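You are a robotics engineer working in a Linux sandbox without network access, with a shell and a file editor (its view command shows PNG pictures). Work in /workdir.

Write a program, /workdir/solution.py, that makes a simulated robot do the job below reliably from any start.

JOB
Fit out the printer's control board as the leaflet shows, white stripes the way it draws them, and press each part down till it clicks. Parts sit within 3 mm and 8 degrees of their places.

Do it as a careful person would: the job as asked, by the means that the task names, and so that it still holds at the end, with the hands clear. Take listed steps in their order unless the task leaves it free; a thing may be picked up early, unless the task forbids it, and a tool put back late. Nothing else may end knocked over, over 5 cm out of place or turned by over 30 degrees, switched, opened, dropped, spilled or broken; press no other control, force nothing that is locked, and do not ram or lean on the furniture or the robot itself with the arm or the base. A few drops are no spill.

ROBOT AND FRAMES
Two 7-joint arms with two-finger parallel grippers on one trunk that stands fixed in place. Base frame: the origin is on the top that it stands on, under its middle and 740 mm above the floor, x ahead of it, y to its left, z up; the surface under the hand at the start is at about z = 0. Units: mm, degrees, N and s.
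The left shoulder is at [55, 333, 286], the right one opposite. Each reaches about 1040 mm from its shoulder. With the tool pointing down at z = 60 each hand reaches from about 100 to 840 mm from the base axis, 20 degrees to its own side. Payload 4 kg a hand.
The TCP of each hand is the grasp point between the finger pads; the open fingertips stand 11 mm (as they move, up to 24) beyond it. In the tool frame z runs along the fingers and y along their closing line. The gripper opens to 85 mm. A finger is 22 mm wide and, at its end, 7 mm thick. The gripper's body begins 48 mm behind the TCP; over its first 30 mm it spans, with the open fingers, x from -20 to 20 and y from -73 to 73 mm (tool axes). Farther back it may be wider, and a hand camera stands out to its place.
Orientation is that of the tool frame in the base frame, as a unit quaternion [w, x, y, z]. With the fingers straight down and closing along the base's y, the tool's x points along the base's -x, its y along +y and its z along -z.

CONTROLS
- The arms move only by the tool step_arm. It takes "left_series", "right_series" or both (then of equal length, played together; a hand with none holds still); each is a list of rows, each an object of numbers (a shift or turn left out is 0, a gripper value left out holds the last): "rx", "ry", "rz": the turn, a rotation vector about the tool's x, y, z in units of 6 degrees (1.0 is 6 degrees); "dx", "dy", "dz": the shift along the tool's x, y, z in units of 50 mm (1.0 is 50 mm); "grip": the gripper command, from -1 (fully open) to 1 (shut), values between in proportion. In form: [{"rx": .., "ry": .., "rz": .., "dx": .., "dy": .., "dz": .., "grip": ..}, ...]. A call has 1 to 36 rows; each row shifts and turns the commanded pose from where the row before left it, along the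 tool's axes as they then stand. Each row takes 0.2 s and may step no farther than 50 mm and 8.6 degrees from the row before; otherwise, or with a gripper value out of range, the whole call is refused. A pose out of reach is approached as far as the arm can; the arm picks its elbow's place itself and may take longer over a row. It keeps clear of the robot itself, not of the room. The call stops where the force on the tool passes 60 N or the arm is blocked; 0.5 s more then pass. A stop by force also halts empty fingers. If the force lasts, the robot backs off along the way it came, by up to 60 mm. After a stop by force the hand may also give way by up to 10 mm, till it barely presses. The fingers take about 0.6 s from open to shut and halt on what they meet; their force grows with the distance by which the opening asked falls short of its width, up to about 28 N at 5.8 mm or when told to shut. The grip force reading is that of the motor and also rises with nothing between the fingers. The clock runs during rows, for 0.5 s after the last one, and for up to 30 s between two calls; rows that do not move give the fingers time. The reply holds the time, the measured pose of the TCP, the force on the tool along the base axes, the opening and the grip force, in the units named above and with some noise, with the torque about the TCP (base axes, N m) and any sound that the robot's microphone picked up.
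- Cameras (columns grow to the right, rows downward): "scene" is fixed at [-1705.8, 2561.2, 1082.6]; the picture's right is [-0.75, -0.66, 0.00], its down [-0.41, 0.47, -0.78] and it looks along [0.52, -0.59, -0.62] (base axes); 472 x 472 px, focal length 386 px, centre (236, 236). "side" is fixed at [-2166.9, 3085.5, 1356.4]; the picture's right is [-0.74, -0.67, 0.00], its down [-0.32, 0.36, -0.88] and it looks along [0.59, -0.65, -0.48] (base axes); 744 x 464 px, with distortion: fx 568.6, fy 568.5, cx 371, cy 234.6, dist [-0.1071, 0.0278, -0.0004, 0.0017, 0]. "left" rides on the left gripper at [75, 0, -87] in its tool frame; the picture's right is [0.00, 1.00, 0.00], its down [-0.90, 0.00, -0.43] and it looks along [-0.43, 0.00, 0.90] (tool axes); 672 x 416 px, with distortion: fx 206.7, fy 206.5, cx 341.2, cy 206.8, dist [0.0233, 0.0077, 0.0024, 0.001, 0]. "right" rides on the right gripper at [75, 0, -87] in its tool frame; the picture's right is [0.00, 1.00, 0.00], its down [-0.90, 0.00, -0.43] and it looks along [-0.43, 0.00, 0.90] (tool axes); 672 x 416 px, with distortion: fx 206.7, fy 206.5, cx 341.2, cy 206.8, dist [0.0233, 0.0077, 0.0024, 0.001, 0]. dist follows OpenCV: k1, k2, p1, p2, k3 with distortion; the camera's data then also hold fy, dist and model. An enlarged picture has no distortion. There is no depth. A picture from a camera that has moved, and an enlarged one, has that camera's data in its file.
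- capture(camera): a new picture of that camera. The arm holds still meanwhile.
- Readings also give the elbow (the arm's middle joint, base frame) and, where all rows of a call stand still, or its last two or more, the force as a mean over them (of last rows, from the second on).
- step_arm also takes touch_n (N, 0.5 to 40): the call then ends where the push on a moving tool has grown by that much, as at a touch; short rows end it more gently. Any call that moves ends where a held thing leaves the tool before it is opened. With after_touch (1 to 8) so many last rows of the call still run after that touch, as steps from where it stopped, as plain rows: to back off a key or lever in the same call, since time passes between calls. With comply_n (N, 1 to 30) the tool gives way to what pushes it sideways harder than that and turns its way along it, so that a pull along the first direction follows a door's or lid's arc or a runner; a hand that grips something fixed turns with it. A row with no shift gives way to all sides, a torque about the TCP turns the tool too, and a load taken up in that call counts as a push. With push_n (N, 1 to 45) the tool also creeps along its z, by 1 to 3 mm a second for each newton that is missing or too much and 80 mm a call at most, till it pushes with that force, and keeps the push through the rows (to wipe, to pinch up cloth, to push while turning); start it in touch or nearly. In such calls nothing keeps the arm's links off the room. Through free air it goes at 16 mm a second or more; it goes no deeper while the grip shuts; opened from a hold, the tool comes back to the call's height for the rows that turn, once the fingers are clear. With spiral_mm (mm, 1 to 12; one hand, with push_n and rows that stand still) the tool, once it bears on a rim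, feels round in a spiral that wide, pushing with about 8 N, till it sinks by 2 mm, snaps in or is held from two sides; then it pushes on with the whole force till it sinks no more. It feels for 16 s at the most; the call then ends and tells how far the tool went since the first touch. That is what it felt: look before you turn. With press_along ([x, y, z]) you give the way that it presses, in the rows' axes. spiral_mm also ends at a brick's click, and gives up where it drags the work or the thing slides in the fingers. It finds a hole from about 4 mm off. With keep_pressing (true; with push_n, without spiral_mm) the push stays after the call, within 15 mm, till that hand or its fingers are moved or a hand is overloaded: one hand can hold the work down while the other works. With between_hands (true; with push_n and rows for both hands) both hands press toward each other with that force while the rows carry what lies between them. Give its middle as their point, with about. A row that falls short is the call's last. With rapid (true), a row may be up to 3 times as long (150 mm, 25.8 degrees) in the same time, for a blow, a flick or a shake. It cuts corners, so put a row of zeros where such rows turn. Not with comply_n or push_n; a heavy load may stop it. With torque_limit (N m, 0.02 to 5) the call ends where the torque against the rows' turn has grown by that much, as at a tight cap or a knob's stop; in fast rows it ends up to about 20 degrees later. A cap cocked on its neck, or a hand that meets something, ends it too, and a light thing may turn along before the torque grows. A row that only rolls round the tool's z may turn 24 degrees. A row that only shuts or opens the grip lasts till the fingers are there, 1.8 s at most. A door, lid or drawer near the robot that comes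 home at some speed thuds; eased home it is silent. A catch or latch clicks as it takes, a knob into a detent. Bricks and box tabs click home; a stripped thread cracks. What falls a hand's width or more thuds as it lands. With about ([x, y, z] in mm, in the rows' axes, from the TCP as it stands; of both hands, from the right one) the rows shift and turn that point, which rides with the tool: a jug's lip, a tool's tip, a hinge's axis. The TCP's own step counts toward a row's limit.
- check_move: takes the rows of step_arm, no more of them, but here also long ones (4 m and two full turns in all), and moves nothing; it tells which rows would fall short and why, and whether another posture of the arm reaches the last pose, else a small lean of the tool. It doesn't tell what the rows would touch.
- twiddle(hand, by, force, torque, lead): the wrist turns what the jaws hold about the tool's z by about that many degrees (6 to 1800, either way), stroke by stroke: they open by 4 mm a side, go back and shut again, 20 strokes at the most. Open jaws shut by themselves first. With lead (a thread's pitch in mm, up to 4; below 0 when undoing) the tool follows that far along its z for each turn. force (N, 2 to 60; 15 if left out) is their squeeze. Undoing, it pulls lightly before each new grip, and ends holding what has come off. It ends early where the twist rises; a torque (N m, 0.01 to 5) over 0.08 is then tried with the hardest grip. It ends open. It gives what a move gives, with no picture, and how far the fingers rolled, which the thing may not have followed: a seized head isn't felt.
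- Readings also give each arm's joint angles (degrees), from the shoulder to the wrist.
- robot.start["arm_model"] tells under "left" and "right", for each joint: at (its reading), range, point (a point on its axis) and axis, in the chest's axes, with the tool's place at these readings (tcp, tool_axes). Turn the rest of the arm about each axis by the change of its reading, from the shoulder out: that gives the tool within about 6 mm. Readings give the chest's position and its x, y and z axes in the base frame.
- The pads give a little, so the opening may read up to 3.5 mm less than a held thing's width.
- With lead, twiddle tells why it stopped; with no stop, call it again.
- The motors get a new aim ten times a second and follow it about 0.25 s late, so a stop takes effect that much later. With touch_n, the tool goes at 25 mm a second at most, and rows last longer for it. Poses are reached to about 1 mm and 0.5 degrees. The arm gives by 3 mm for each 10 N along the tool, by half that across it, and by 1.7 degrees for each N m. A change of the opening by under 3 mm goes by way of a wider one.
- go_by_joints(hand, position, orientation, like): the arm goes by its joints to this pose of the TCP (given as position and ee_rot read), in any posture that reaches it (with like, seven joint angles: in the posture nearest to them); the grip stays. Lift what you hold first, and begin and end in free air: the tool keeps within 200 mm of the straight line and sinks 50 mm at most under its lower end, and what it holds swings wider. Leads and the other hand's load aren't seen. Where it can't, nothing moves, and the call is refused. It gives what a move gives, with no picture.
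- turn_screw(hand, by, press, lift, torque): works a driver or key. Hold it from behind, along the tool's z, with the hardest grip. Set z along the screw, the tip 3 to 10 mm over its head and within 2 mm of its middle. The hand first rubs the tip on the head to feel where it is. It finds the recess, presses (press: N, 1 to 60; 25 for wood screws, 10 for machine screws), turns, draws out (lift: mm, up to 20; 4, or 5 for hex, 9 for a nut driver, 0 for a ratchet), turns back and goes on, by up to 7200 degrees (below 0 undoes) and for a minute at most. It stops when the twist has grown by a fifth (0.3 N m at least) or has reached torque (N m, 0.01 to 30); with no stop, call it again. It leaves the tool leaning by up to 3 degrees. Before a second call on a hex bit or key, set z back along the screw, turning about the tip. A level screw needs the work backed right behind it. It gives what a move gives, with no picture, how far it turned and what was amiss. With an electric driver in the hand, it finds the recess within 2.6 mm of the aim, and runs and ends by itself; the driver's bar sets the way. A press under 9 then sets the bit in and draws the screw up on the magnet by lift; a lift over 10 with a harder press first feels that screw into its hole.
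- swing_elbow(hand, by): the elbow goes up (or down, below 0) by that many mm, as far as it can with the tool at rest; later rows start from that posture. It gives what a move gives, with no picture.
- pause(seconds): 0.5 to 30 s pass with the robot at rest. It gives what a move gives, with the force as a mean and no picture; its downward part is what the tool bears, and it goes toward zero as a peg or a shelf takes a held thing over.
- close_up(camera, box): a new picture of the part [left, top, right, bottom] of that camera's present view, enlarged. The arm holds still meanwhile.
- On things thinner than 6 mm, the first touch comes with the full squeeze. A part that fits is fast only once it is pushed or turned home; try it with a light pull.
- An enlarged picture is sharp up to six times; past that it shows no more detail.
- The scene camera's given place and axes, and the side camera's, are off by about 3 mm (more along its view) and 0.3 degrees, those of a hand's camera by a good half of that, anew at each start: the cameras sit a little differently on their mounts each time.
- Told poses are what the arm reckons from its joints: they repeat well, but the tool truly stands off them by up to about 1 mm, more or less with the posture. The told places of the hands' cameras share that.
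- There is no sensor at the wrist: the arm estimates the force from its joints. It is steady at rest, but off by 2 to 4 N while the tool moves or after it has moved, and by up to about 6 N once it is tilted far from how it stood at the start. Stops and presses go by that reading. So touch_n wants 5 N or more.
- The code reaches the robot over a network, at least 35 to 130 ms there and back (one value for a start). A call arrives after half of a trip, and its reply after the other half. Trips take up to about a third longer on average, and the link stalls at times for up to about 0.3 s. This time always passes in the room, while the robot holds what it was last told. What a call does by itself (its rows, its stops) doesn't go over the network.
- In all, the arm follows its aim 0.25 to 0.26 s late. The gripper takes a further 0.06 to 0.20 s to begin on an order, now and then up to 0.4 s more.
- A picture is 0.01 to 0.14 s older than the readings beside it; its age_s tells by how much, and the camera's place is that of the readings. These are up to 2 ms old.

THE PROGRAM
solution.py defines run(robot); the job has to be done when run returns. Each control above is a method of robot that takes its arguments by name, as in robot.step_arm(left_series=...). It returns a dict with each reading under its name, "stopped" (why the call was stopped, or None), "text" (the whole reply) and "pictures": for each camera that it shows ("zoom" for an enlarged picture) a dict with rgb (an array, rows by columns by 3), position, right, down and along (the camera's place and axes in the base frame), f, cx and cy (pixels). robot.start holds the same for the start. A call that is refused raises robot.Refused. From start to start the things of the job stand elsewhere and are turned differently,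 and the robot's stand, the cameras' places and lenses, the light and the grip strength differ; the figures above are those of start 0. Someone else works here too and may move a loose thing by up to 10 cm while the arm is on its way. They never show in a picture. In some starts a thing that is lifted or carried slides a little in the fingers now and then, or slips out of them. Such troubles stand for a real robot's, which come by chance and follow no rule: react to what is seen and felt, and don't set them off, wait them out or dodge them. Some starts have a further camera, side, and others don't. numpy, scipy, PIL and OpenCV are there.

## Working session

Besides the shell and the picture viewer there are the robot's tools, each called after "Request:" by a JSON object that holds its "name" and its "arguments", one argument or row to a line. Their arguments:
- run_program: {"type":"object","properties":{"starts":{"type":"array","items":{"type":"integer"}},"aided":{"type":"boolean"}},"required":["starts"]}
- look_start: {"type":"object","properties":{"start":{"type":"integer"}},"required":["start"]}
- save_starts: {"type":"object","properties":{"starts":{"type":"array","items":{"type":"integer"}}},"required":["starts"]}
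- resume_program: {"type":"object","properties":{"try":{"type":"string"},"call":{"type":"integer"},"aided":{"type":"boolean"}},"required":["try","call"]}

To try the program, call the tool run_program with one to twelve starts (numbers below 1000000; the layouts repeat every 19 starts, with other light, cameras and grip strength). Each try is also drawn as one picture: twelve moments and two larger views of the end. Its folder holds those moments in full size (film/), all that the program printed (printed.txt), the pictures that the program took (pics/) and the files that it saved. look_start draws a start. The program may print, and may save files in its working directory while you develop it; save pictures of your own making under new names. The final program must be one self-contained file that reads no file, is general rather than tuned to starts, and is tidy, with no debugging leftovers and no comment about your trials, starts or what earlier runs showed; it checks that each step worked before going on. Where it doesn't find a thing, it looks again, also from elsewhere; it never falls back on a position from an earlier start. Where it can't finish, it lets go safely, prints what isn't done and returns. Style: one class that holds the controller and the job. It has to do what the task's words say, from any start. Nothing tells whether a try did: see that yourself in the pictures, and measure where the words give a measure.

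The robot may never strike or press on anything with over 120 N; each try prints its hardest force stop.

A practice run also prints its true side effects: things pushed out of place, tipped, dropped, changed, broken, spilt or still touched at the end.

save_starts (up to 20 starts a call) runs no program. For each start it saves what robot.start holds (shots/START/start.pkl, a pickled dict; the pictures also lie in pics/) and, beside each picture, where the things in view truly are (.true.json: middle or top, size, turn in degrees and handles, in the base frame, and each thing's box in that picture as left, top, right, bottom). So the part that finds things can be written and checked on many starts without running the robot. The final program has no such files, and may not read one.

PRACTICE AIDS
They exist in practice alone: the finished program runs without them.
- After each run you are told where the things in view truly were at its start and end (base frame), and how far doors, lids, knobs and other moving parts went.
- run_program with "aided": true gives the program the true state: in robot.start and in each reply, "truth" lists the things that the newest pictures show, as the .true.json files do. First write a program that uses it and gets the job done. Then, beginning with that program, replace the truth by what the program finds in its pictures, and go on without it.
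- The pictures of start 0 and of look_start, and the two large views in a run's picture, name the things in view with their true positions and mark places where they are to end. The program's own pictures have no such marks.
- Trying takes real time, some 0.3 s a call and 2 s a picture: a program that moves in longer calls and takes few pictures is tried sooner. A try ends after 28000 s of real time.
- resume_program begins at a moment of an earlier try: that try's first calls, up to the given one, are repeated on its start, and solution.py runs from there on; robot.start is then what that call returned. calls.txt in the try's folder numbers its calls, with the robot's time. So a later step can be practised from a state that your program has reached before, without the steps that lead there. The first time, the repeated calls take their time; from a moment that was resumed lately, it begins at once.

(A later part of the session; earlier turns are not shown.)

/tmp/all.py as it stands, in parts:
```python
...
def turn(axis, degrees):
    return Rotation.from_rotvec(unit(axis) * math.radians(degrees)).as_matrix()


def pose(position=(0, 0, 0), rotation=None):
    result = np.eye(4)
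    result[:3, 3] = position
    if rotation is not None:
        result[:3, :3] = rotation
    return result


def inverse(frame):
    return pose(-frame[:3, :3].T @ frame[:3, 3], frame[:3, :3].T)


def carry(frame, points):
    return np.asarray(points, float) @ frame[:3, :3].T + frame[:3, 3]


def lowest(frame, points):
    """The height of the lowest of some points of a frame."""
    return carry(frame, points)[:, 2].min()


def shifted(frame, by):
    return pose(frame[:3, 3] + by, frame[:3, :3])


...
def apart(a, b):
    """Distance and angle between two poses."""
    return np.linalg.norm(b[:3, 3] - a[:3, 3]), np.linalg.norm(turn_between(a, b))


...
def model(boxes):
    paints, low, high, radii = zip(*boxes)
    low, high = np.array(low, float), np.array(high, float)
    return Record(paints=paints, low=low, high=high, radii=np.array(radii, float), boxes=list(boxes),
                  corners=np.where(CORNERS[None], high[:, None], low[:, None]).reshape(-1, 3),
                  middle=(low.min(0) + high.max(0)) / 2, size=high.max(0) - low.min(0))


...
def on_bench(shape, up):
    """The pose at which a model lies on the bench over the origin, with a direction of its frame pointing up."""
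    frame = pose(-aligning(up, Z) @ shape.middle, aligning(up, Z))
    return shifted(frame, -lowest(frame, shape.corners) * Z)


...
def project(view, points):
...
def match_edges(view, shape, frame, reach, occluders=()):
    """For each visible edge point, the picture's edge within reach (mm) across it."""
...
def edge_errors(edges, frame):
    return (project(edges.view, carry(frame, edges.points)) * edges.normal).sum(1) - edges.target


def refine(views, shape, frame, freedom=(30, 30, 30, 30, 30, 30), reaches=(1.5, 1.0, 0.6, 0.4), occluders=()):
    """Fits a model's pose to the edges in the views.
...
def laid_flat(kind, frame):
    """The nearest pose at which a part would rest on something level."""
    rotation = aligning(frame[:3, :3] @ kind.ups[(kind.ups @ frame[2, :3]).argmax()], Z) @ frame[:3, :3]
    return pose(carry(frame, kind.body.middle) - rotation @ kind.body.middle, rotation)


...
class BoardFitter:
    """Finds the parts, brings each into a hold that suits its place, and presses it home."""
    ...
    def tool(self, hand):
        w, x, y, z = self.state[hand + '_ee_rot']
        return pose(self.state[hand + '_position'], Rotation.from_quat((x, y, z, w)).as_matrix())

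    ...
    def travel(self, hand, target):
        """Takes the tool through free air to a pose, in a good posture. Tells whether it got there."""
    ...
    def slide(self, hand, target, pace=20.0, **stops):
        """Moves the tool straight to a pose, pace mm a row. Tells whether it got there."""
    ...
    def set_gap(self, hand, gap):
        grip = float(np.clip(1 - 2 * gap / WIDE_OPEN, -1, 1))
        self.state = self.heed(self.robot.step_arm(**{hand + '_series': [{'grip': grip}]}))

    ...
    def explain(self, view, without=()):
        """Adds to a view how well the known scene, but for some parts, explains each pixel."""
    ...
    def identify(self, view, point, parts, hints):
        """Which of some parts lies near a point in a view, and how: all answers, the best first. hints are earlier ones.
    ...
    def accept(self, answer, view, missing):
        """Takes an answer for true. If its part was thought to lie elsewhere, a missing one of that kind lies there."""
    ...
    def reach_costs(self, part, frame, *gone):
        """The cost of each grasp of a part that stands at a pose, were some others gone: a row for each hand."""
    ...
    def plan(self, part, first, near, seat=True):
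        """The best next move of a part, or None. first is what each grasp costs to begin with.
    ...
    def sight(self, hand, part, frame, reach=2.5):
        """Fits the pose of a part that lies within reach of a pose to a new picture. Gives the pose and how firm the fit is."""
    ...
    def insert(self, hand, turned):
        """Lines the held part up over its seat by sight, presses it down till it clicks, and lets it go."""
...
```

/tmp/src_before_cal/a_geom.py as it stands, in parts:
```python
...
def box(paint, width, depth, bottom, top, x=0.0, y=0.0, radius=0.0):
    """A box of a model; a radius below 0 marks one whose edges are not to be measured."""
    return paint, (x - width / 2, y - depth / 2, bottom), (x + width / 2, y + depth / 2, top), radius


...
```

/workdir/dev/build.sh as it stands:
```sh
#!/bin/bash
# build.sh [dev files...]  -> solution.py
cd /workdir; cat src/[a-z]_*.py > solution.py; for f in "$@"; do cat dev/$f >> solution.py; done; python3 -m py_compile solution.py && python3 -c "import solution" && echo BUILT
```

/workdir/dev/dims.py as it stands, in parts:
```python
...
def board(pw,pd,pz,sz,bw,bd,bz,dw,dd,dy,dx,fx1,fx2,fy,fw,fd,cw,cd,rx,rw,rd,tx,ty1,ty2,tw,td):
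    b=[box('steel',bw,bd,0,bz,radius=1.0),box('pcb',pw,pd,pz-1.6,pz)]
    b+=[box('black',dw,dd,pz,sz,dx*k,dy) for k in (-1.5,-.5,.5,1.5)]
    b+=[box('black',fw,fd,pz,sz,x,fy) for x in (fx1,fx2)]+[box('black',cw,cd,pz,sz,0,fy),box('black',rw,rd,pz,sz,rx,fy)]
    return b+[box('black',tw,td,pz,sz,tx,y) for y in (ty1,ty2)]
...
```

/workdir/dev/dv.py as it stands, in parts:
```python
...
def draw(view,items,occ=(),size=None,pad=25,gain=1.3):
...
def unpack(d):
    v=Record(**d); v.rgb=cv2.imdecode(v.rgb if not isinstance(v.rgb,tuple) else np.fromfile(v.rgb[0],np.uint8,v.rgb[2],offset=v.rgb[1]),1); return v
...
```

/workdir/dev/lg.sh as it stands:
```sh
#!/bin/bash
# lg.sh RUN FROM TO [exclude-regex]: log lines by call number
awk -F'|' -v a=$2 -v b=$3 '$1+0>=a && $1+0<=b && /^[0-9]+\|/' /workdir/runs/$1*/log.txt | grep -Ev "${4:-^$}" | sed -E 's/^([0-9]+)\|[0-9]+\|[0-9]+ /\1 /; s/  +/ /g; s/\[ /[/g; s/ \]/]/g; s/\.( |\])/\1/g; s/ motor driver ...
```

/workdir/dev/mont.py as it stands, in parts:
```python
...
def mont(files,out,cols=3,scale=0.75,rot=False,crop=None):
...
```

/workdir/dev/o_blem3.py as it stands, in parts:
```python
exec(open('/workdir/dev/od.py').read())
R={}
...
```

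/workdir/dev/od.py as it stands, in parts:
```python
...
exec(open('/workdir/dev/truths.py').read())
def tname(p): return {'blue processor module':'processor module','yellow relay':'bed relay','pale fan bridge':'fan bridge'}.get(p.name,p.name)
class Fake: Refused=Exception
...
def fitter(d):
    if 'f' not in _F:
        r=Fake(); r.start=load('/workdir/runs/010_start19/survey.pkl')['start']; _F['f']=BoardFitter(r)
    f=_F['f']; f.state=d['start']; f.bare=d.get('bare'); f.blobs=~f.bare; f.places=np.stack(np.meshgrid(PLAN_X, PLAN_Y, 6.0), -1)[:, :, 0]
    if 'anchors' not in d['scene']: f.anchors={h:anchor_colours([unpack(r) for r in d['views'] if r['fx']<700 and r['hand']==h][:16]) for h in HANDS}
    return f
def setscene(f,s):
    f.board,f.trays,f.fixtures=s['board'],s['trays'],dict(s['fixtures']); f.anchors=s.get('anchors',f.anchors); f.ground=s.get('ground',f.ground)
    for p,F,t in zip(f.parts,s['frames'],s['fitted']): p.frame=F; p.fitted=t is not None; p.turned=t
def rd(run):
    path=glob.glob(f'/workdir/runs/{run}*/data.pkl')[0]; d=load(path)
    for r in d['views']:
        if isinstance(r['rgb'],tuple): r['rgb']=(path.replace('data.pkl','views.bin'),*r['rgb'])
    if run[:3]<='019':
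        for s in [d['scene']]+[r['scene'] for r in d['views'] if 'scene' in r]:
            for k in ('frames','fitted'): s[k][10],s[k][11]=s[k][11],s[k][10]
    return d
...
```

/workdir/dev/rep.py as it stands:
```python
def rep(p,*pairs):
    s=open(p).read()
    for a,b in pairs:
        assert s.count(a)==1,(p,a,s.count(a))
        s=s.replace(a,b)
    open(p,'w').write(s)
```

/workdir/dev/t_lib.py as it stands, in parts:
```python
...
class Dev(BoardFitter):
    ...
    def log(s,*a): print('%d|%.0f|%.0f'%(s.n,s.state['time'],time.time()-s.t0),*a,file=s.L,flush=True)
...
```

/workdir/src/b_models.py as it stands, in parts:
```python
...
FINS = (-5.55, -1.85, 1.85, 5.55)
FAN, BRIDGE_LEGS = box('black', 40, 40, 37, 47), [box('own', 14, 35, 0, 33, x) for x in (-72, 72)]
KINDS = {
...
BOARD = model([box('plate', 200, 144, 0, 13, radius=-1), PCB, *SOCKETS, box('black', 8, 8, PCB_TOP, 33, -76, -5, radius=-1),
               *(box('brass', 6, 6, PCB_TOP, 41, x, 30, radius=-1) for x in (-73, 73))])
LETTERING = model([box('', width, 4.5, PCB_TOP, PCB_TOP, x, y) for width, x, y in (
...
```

View /workdir/pics/m.png

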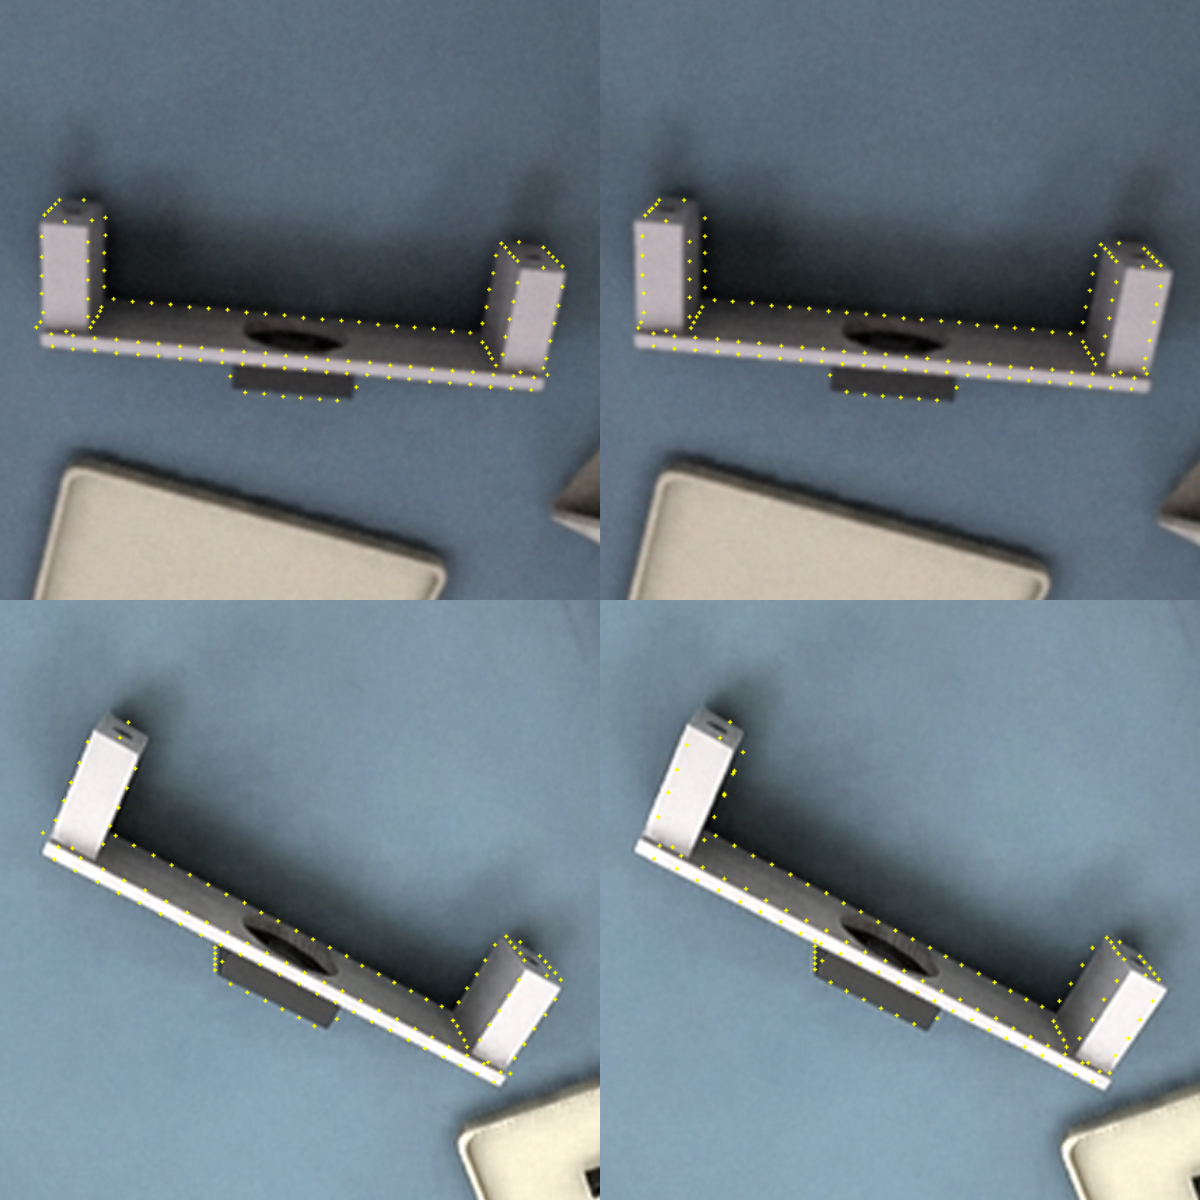

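```bash
cd /workdir; cat > /tmp/m.py <<'E'
exec(open('/workdir/dev/od.py').read())
d=rd('029_start140'); f=fitter(d); P={p.name:p for p in f.parts}; p=P['pale fan bridge']; K=p.kind
def mk(q):
    L,W,t0,t1,lx,lw,ld,fw,ft=q
    return model([box('own',L,W,t0,t1),box('black',fw,fw,t1,ft),box('black',30,30,t0-.1,t0,radius=-1)]+[box('own',lw,ld,0,t0,x) for x in (-lx,lx)])
q=np.array([162,44,33,37,72,14,35,40,47.])
S=[]
for call in (662,664,722,729,735,748,765,767,783,789,803,809,815,824,830):
    r=next(r for r in d['views'] if r['call']==call); setscene(f,r['scene']); v=f.explain(unpack(r),[p])
    F=laid_flat(K,r['fit'] if call<700 else r['prior'])
    if call>700:
        c=np.array([556.3,281.2]) if call<780 else np.array([257.3,-124.4]); m=carry(F,K.looks.middle); F=shifted(F,[*(c-m[:2]),0])
    F=shifted(F,-lowest(F,K.solid.corners)*Z); S.append([v,F,call])
for it,reach in enumerate((4,3,2,1.5,1,.8,.6)):
    M=mk(q); rows=[];
    for s in S: s[1],sup=refine([s[0]],M,s[1],(3,3,.7,2,2,5),(reach,reach*.7),s[0].occluders); s.append(round(sup,2))
    A=[];b=[];W=[];n=len(S)
    for i,(v,F,*_) in enumerate(S):
        e=match_edges(v,M,F,reach,v.occluders); err=edge_errors(e,F); J=np.zeros((len(err),9+6*n))
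        # which box & side each point belongs to
        for k in range(9):
            dq=q.copy(); dq[k]+=.01; M2=mk(dq); pts=e.points.copy()
            own=np.array([np.argmin([np.maximum(M.low[j]-x,x-M.high[j]).max() if False else abs(np.sort(np.minimum(abs(x-M.low[j]),abs(x-M.high[j])))[:2]).sum()+np.maximum(0,np.maximum(M.low[j]-x,x-M.high[j])).sum() for j in range(5)]) for x in pts]) if k==0 else own
            u=(pts-M.low[own])/(M.high[own]-M.low[own]); p2=M2.low[own]+u*(M2.high[own]-M2.low[own])
            J[:,k]=((project(v,carry(F,p2))*e.normal).sum(1)-e.target-err)/.01
        c=carry(F,M.middle)
        for k in range(6):
            st=np.eye(6)[k]*.01; R=Rotation.from_rotvec(st[3:],degrees=True).as_matrix(); J[:,9+6*i+k]=(edge_errors(e,pose(c+st[:3]-R@c,R)@F)-err)/.01
        w=e.weight*e.found/(1+(err/max(.7,.4*reach/e.pixel))**2); A.append(J*np.sqrt(w)[:,None]); b.append(err*np.sqrt(w))
    A=np.vstack(A); b=np.concatenate(b); pr=np.concatenate([np.full(9,.05),np.tile([.1,.1,30,1,1,.1],n)])
    dq=-np.linalg.solve(A.T@A+np.diag(pr),A.T@b); q=q+dq[:9]
    for s in S: s[1]=shifted(s[1],-lowest(s[1],mk(q).corners)*Z)
    print(q.round(2),[s[-1] for s in S])
print([ (s[2],s[1][2,:3].round(2).tolist()) for s in S])
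mont([draw(S[i][0],[(mk(q),S[i][1])],S[i][0].occluders,size=700,gain=1.1)[170:530] for i in (0,2,4,8,9,10)],'pics/m.png',2,1)
E
python3 /tmp/m.py
```

```text
[161.8   43.9   32.84  36.89  73.3   13.87  35.54  39.45  46.66] [1.0, 0.98, 0.62, 0.72, 0.67, 0.73, 0.69, 0.59, 0.7, 0.64, 0.65, 0.71, 0.67, 0.61, 0.62]
[161.18  43.75  32.7   36.72  73.52  13.81  35.31  39.21  46.5 ] [1.0, 0.98, 0.87, 0.91, 0.91, 0.91, 0.92, 0.54, 0.69, 0.77, 0.84, 0.94, 0.95, 0.89, 0.83]
[161.41  43.78  32.8   36.75  73.74  13.9   35.33  39.33  46.54] [0.99, 0.98, 0.92, 0.93, 0.92, 0.93, 0.93, 0.65, 0.86, 0.88, 0.87, 0.96, 0.96, 0.94, 0.86]
[161.48  43.82  32.88  36.81  73.84  13.93  35.36  39.38  46.61] [0.99, 0.98, 0.93, 0.93, 0.93, 0.94, 0.94, 0.87, 0.89, 0.88, 0.9, 0.93, 0.97, 0.87, 0.87]
[161.58  43.85  32.93  36.85  73.92  13.96  35.38  39.44  46.67] [0.99, 0.98, 0.92, 0.94, 0.93, 0.94, 0.94, 0.87, 0.89, 0.87, 0.9, 0.93, 0.96, 0.88, 0.88]
[161.66  43.86  32.95  36.88  73.96  13.97  35.39  39.49  46.7 ] [0.99, 0.98, 0.92, 0.94, 0.93, 0.94, 0.94, 0.88, 0.89, 0.87, 0.9, 0.93, 0.88, 0.88, 0.88]
[161.72  43.88  32.96  36.89  73.99  13.98  35.4   39.5   46.71] [0.99, 0.98, 0.92, 0.94, 0.93, 0.93, 0.93, 0.88, 0.89, 0.87, 0.9, 0.95, 0.87, 0.88, 0.88]
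[(662, [-0.0, 0.01, 1.0]), (664, [-0.0, -0.0, 1.0]), (722, [0.0, 0.99, 0.12]), (729, [-0.0, 0.99, 0.12]), (735, [-0.0, 0.99, 0.12]), (748, [-0.0, 0.99, 0.12]), (765, [-0.0, 0.99, 0.12]), (767, [-0.0, 0.99, 0.12]), (783, [-0.0, 0.99, 0.12]), (789, [-0.0, 0.99, 0.12]), (803, [0.0, 0.99, 0.12]), (809, [-0.0, 0.99, 0.11]), (815, [-0.0, 0.99, 0.12]), (824, [-0.0, 0.99, 0.12]), (830, [0.0, -0.99, 0.12])]
```

View /workdir/pics/m.png

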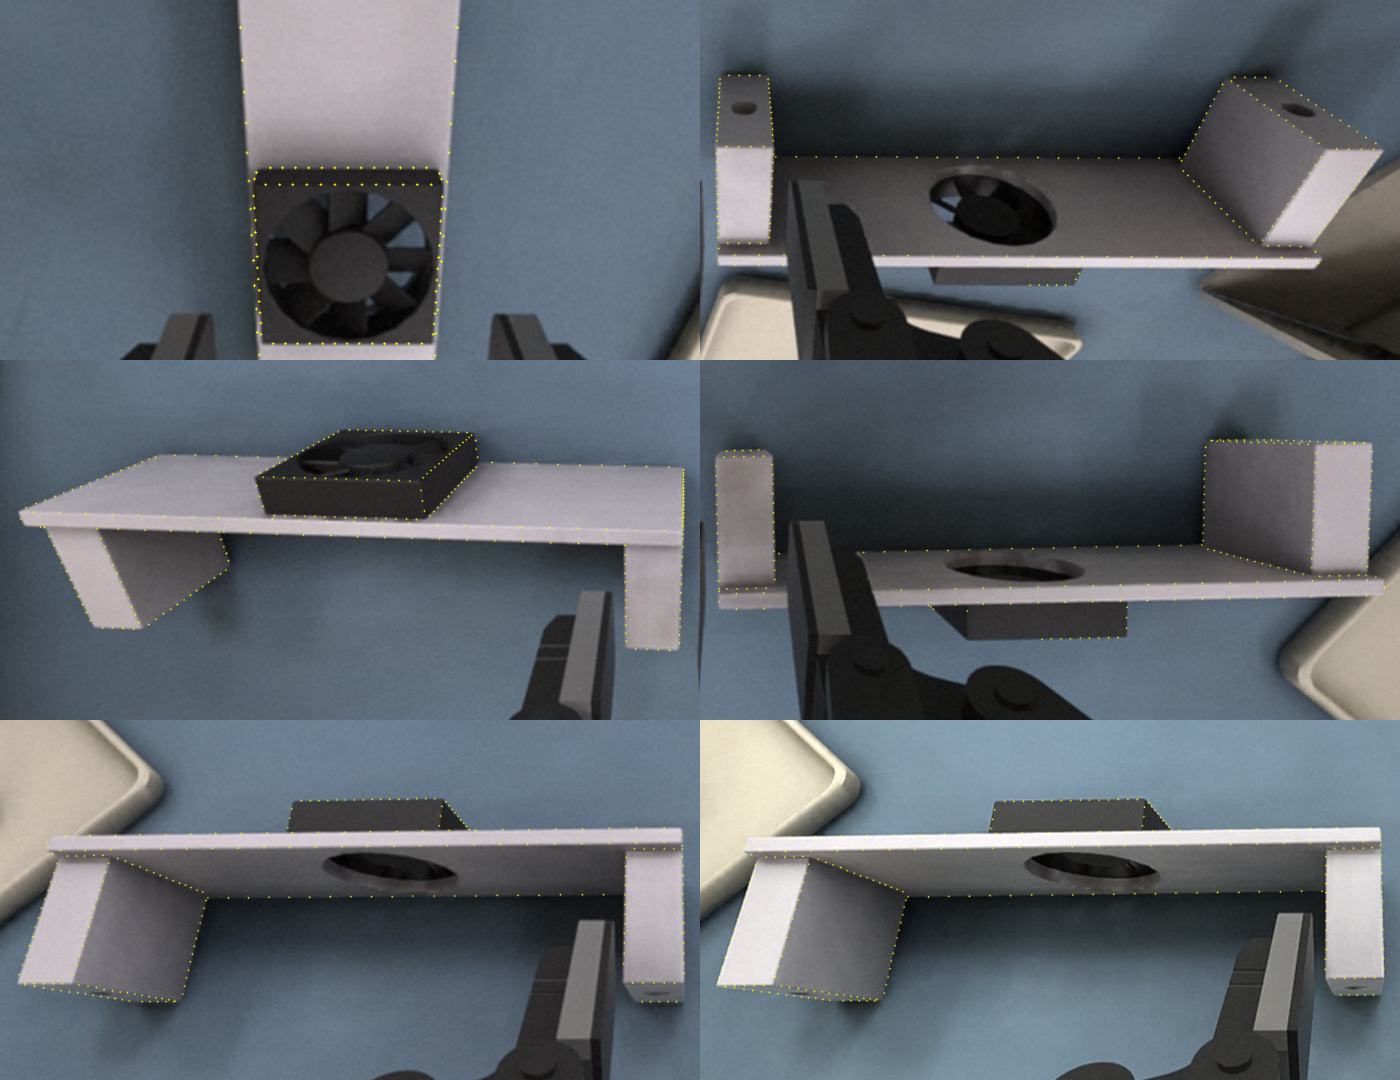

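```bash
cd /workdir; cat > /tmp/e.py <<'E'
exec(open('/workdir/dev/rep.py').read())
rep('src/b_models.py',("[box('own', 14, 35, 0, 33, x) for x in (-72, 72)]","[box('own', 14, 36, 0, 33, x) for x in (-74, 74)]"),("for x in (-73, 73)","for x in (-74, 74)"))
E
python3 /tmp/e.py
cat > dev/o_br.py <<'E'
exec(open('/workdir/dev/od.py').read())
d=rd('029_start140'); f=fitter(d); P={p.name:p for p in f.parts}; p=P['pale fan bridge']; K=p.kind
F=None
for r in d['views']:
    if not 720<r['call']<835 or r.get('held') is not None: continue
    setscene(f,r['scene']); v=f.explain(unpack(r),[p])
    if 'answers' in r:
        a=f.identify(v,r['point'],[p],[])[0]; f.accept(a,v,[p]); F=p.frame; print(r['call'],'id',carry(F,K.looks.middle).round(1),F[2,:3].round(2),'m %.2f'%a.merit)
    elif F is not None and apart(F,r['prior'])[0]<30:
        f.view_of=lambda *a:v; s=f.sight('left',p,F); print(r['call'],'   sight',np.round(apart(F,s.frame),1),'f %.2f c %.2f'%(s.firm,s.colours),s.flat)
f.working='left'
for q in f.parts:
    if q.turned is None: q.turned=pose()
    if q.step<p.step: q.fitted=True
g=K.grasps
for F in (F,pose((300,-150,0),turn(Z,40))@on_bench(K.solid,-Z)):
  for k in range(3):
    p.frame=F; t0=time.time(); c=f.reach_costs(p,F); m=f.plan(p,c,F[:3,3]); T=F@g.tools[m.grasp]
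    print(F[2,:3].round(2),m.hand,'cost %.1f'%m.cost,'w',g.widths[m.grasp],'c %.1f'%g.costs[m.grasp],'tool z',T[:3,2].round(2),g.tools[m.grasp][:3,3].round(1),m.stage is not None and (m.stage[2,:3].round(2),(m.stage@g.tools[m.grasp])[:3,2].round(2)),'%.0fs'%(time.time()-t0))
    if m.stage is None: break
    F=m.stage
E
python3 dev/o_br.py
```

```text
726 id [555.9 281.3  20.8] [-0.   -0.99  0.12] m 0.70
729    sight [0.4 0.1] f 0.82 c 0.62 True
732 id [556.2 281.4  20.8] [ 0.   -0.99  0.12] m 0.83
735    sight [0.7 0.1] f 0.90 c 0.92 True
738 id [555.9 281.9  20.9] [ 0.   -0.99  0.12] m 0.95
741    sight [1.1 0.2] f 0.81 c 0.41 True
745 id [555.8 281.7  20.7] [ 0.   -0.99  0.12] m 0.70
748    sight [0.5 0. ] f 0.81 c 0.63 True
753    sight [0.5 0. ] f 0.95 c 0.91 True
756 id [555.8 282.1  20.7] [-0.    0.99  0.12] m 0.95
759    sight [0.6 0.2] f 0.93 c 0.90 True
762 id [556.  282.   20.7] [ 0.   -0.99  0.12] m 0.94
765    sight [0.3 0.1] f 0.85 c 0.66 True
767    sight [0.7 0.1] f 0.78 c 0.52 True
785 id [ 257.6 -124.9   20.8] [-0.    0.99  0.12] m 0.86
789    sight [0.9 0.1] f 0.78 c 0.70 True
795 id [ 257.4 -125.1   21.1] [ 0.   -0.99  0.13] m 0.75
797 id [ 257.5 -124.4   20.9] [ 0.   -0.99  0.12] m 0.92
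803    sight [1.  0.2] f 0.82 c 0.66 True
806 id [ 257.  -125.3   20.9] [ 0.   -0.99  0.12] m 0.80
809    sight [0.8 0.1] f 0.88 c 0.18 True
812 id [ 257.4 -124.3   20.8] [-0.    0.99  0.12] m 0.77
815    sight [1.2 0. ] f 0.87 c 0.35 True
818 id [ 257.4 -124.7   20.7] [-0.    0.99  0.12] m 0.79
824    sight [0.8 0.1] f 0.80 c 0.35 True
827 id [ 257.  -125.1   20.7] [-0.    0.99  0.12] m 0.75
830    sight [0.6 0.1] f 0.74 c 0.64 True
833 id [ 257.2 -125.3   20.7] [-0.    0.99  0.12] m 0.71
[-0.    0.99  0.12] left cost 25.7 w 40.0 c 6.2 tool z [ 0.12  0.07 -0.99] [ 0.   8.2 53.5] (array([0.  , 0.99, 0.12]), array([-0.12,  0.07, -0.99])) 4s
[0.   0.99 0.12] right cost 15.4 w 40.0 c 6.8 tool z [-0.34  0.2  -0.92] [ 0.   9.8 58.1] (array([-0.,  0.,  1.]), array([-0.  , -0.87, -0.5 ])) 4s
[-0.  0.  1.] left cost 2.0 w 44.0 c 2.0 tool z [-0.  0. -1.] [ 0.   0.  54.5] False 2s
[ 0.  0. -1.] left cost 25.4 w 44.0 c 2.1 tool z [-0.54 -0.45 -0.71] [-7.7  0.  23.1] (array([-1.,  0.,  0.]), array([ 0.  ,  0.71, -0.71])) 5s
[-1.  0.  0.] right cost 6.8 w 44.0 c 2.1 tool z [-0.   -0.87 -0.5 ] [-8.   0.  48.8] False 2s
```

```bash
cd /workdir; W=190 dev/lg.sh 029_start151 454 566 'board True|None n0|340 855|390 795|nothing' | tail -52; W=190 dev/lg.sh 029_start140 610 660 'board True|None n0|340 855|390 795|nothing|sight' | head -22
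```

```text
486 hold True [-0.1 0 0.2] [0 0.1 0] f0.95 
488 slide True z70.4 err[0.1 0 -0.6] F[-1 1 -1] 
489 slide True z61.4 err[0.6 0.2 4.6] F[-2 -1 4] 
490 slide True z57.4 err[1.1 0.9 8.4] F[-2 -2 11] 
491 slide True z54.4 err[1.5 1.5 11.2] F[-3 -3 16] 
493 press_in False at [5 -0.7 3.6] [] (43s)
494 slide False z73.4 err[-2.9 -2.9 -5.8] F[-1 0 -2] 
494 plan yellow relay right w19 lean-15 c0.9 cost 0.9 SEAT
497 hold True [-0.1 0 0.1] [0 0.1 0] f0.93 
499 hold True [-0.1 0 0.2] [0 0.1 0] f0.95 
501 slide True z70.6 err[-0.6 0.2 -0.6] F[-1 0 -1] 
502 slide True z61.6 err[0.6 0.7 4.4] F[-1 -1 6] 
503 slide True z57.6 err[0.9 1.1 8.3] F[-2 -2 12] 
504 slide True z54.6 err[1.6 1.8 11.1] F[-3 -3 17] 
506 press_in False at [2.4 4.6 3.1] [] (42s)
508 plan yellow relay right w19 lean-15 c0.9 cost 5.7 STAGE yellow relay c[352 244 12] up[0 0 1] yaw-90
510 hold True [-0.2 0 0.1] [0 0.1 0] f0.88 
512 slide True z36.0 err[0.2 -0.3 0] F[-2 0 1] 
513 slide True z36.0 err[0.2 -0.3 0.4] F[-2 0 0] 
517 sight d[1.6 0.4 0.1] [0 0 4.7] f0.22 c0.68
519 identify right [354 244 12] yellow relay c[355.5 244.6 10.6] up[0 -1 0.01] yaw-85 m 0.96 s 1.00 | other None | alt 0.72
519 look_again yellow relay True
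519 plan yellow relay right w19 lean-90 c0.7 cost 10.2 STAGE yellow relay c[272 164 11] up[0 -1 0] yaw-90
522 sight d[-0.4 0 0.2] [0 0.8 0] f0.73 c0.96
524 sight d[0.2 0.1 -0.2] [0 0 0] f0.88 c0.95
525 slide True z25.8 err[0.1 0.3 0.7] F[-1 0 -1] 
526 set_gap gap 18.9 force 21 F[-0.6 1 -0.9]
529 hold True [-0.4 0 -0.2] [0.2 1.2 -0.1] f0.97 
529 plan yellow relay right w19 lean-90 c0.6 cost 10.2 STAGE yellow relay c[272 164 11] up[0 -1 0] yaw-90
531 hold True [0 0 0] [0.1 0 0] f0.98 
533 slide True z23.8 err[0.6 0.4 1.4] F[1 1 2] 
534 slide True z24.4 err[0.6 0.4 0.8] F[1 1 2] 
538 sight d[-0.3 0.5 0.2] [0 0 0] f0.92 c0.97
538 plan yellow relay right w19 lean-45 c1.7 cost 3.8 SEAT
542 sight d[0.4 -0.1 -0.2] [0 0 0] f0.99 c0.96
544 sight d[0 0.1 0] [0 0 0] f0.96 c0.82
545 slide True z24.2 err[0.1 -0.6 0.6] F[1 2 1] 
546 set_gap gap 18.9 force 21 F[0.2 1.7 0.2]
549 hold True [0 -0.1 -0.1] [0 0 -0.1] f0.98 
549 plan yellow relay right w19 lean-45 c1.7 cost 2.7 SEAT
553 hold True [0.1 -0.1 1.3] [0 0.3 0] f1.00 
555 hold True [-0.1 0.1 0.1] [0.1 -0.1 0.1] f0.98 
557 slide True z67.1 err[0.1 -0.2 -0.1] F[-2 2 -1] 
558 slide True z58.1 err[0.3 0.1 6.9] F[-5 -1 11] 
559 slide True z54.1 err[0.6 0.4 10.7] F[-7 -4 18] 
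561 ! step_arm stopped in row 3 (right hand): it sank and bears again, or is held from two sides; the commanded pose is now the measured one ['heard: snap']
561 press_in True at [-4.1 0.4 -0.1] [] (20s)
562 slide True z59.0 err[0.1 0 0] F[-1 1 0] 
566 seat True True [-1 -0.4 0.8] [0.2 -3.2 -1.8] f0.80
566 FITTED yellow relay
566 ===== red fuse red fuse c[356.6 26.7 2.8] up[1 0 0] yaw129
566 plan red fuse right w19 lean-90 c2.7 cost 15.1 STAGE red fuse c[256 180 2.7] up[1 0 0] yaw-150
612 hold False [-1.2 0 -2.5] [0 -8.8 -0.1] f0.97 greyP
612 plan greyP right w16 lean45 c2.7 cost 5.4 SEAT
615 hold True [0.1 0 -0.1] [0 -0.1 0] f0.88 
617 hold True [0.1 0 -0.1] [0 -0.2 -0.1] f0.88 
619 slide True z61.6 err[0.3 0.2 0.2] F[2 -2 2] 
620 slide True z52.6 err[0.4 0.2 2.9] F[3 -2 10] 
621 slide True z48.6 err[0.5 -0.1 5.1] F[2 -2 14] 
622 slide True z45.6 err[0.4 -0.2 7.7] F[0 -4 20] 
624 ! step_arm stopped in row 3 (right hand): it sank and bears again, or is held from two sides; the commanded pose is now the measured one ['heard: snap']
624 press_in True at [0.2 -0.1 -1] [] (14s)
625 slide True z52.6 err[0 0 0.1] F[2 -2 3] 
629 seat True True [-0.2 0.1 0.1] [1.4 0.1 0.5] f0.88
629 FITTED greyP
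629 ===== greenP greenP c[194.6 -155.3 11.6] up[0 0 1] yaw-32
629 plan greenP left w16 lean0 c1.1 cost 1.9 SEAT
639 slide True z35.5 err[0.4 0.1 -0.5] F[0 1 -1] 
640 set_gap gap 16.0 force 23 F[0 0.3 -1.1]
643 hold True [0 0.1 0.1] [0 0 0.1] f0.80 
643 plan greenP left w16 lean0 c1.1 cost 1.5 SEAT
646 hold True [0 -0.5 0] [-0.2 0 0] f0.85 
648 hold True [0.1 -0.4 0.3] [-0.2 2.6 0] f0.94 
650 slide True z68.5 err[-0.5 -0.1 -0.7] F[0 2 -1] 
```

```bash
cd /workdir; cat dev/t_drop.py; grep -h "left the tool" runs/027*/log.txt runs/029*/log.txt | grep "!" | cut -c1-110; echo
```

```text
# practice only: lets some parts fall over the board, to exercise the recovery
RATE=0.15
def _ins(s,hand,turned):
    L=s.held[hand]; p=L.part
    if not hasattr(s,'rng'): s.rng=np.random.default_rng(int(abs(s.robot.start['right_position'][0]*10+s.robot.start['left_position'][1]*1000)))
    if not hasattr(p,'tested'):
        p.tested=True
        if s.rng.random()<RATE:
            spot=(s.rng.uniform(-85,85),s.rng.uniform(-60,50),p.seat[2,3]+s.rng.uniform(40,60))
            if s.travel(hand,s.board@pose(spot)@turned@inverse(L.hold)):
                s.log('TESTDROP',p.name,np.round(spot)); s.set_gap(hand,L.width+25); s.slide(hand,shifted(s.aim[hand],10*Z)); s.set_gap(hand,0); return
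    BoardFitter.insert(s,hand,turned)
Dev.insert=_ins
305|545|999    ! go_by_joints stopped (left hand): the held thing left the tool; the commanded pose is now the
490|898|1566    ! go_by_joints stopped (left hand): the held thing left the tool; the commanded pose is now th
177|327|637    ! go_by_joints stopped (left hand): the held thing left the tool; the commanded pose is now the
549|992|1667    ! go_by_joints stopped (left hand): the held thing left the tool; the commanded pose is now th
668|1244|2035    ! step_arm stopped in row 4 (left hand): the held thing left the tool; the commanded pose is 
196|368|702    ! go_by_joints stopped (right hand): the held thing left the tool; the commanded pose is now th
468|909|1519    ! step_arm stopped in row 1 (right hand): the held thing left the tool; the commanded pose is 
205|387|753    ! go_by_joints stopped (left hand): the held thing left the tool; the commanded pose is now the
```

```bash
cd /workdir; cat > dev/t_drop.py <<'E'
# practice only: lets some parts fall, to exercise the recovery
RATE=0.14
def _ins(s,hand,turned):
    L=s.held[hand]; p=L.part
    if not hasattr(s,'rng'): s.rng=np.random.default_rng(int(abs(s.robot.start['right_position'][0]*10+s.robot.start['left_position'][1]*1000)))
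    if not hasattr(p,'tested'):
        p.tested=True; big=p.kind_name=='fan bridge'
        if s.rng.random()<(0.9 if big else RATE):
            spot=(s.rng.uniform(-85,85),s.rng.uniform(-60,50),p.seat[2,3]+s.rng.uniform(40,60)+30*big)
            T=s.board@pose(spot)@turned@inverse(L.hold)
            if s.rng.random()<0.5: T[:2,3]+=s.rng.uniform(0.2,0.9)*(s.tool(hand)-T)[:2,3]; T[2,3]+=s.rng.uniform(0,40)
            if s.travel(hand,T):
                s.log('TESTDROP',p.name,np.round(spot),T[:3,3].round()); s.set_gap(hand,L.width+25); s.slide(hand,shifted(s.aim[hand],10*Z)); s.set_gap(hand,0); return
    BoardFitter.insert(s,hand,turned)
Dev.insert=_ins
_use=Dev.use
def _capped(s,hand):
    if time.time()-s.t0>3000: raise RuntimeError('time cap')
    _use(s,hand)
Dev.use=_capped
E
dev/build.sh t_lib.py t4.py t_drop.py; cp -r src bak/src_0112
```

```text
BUILT
```

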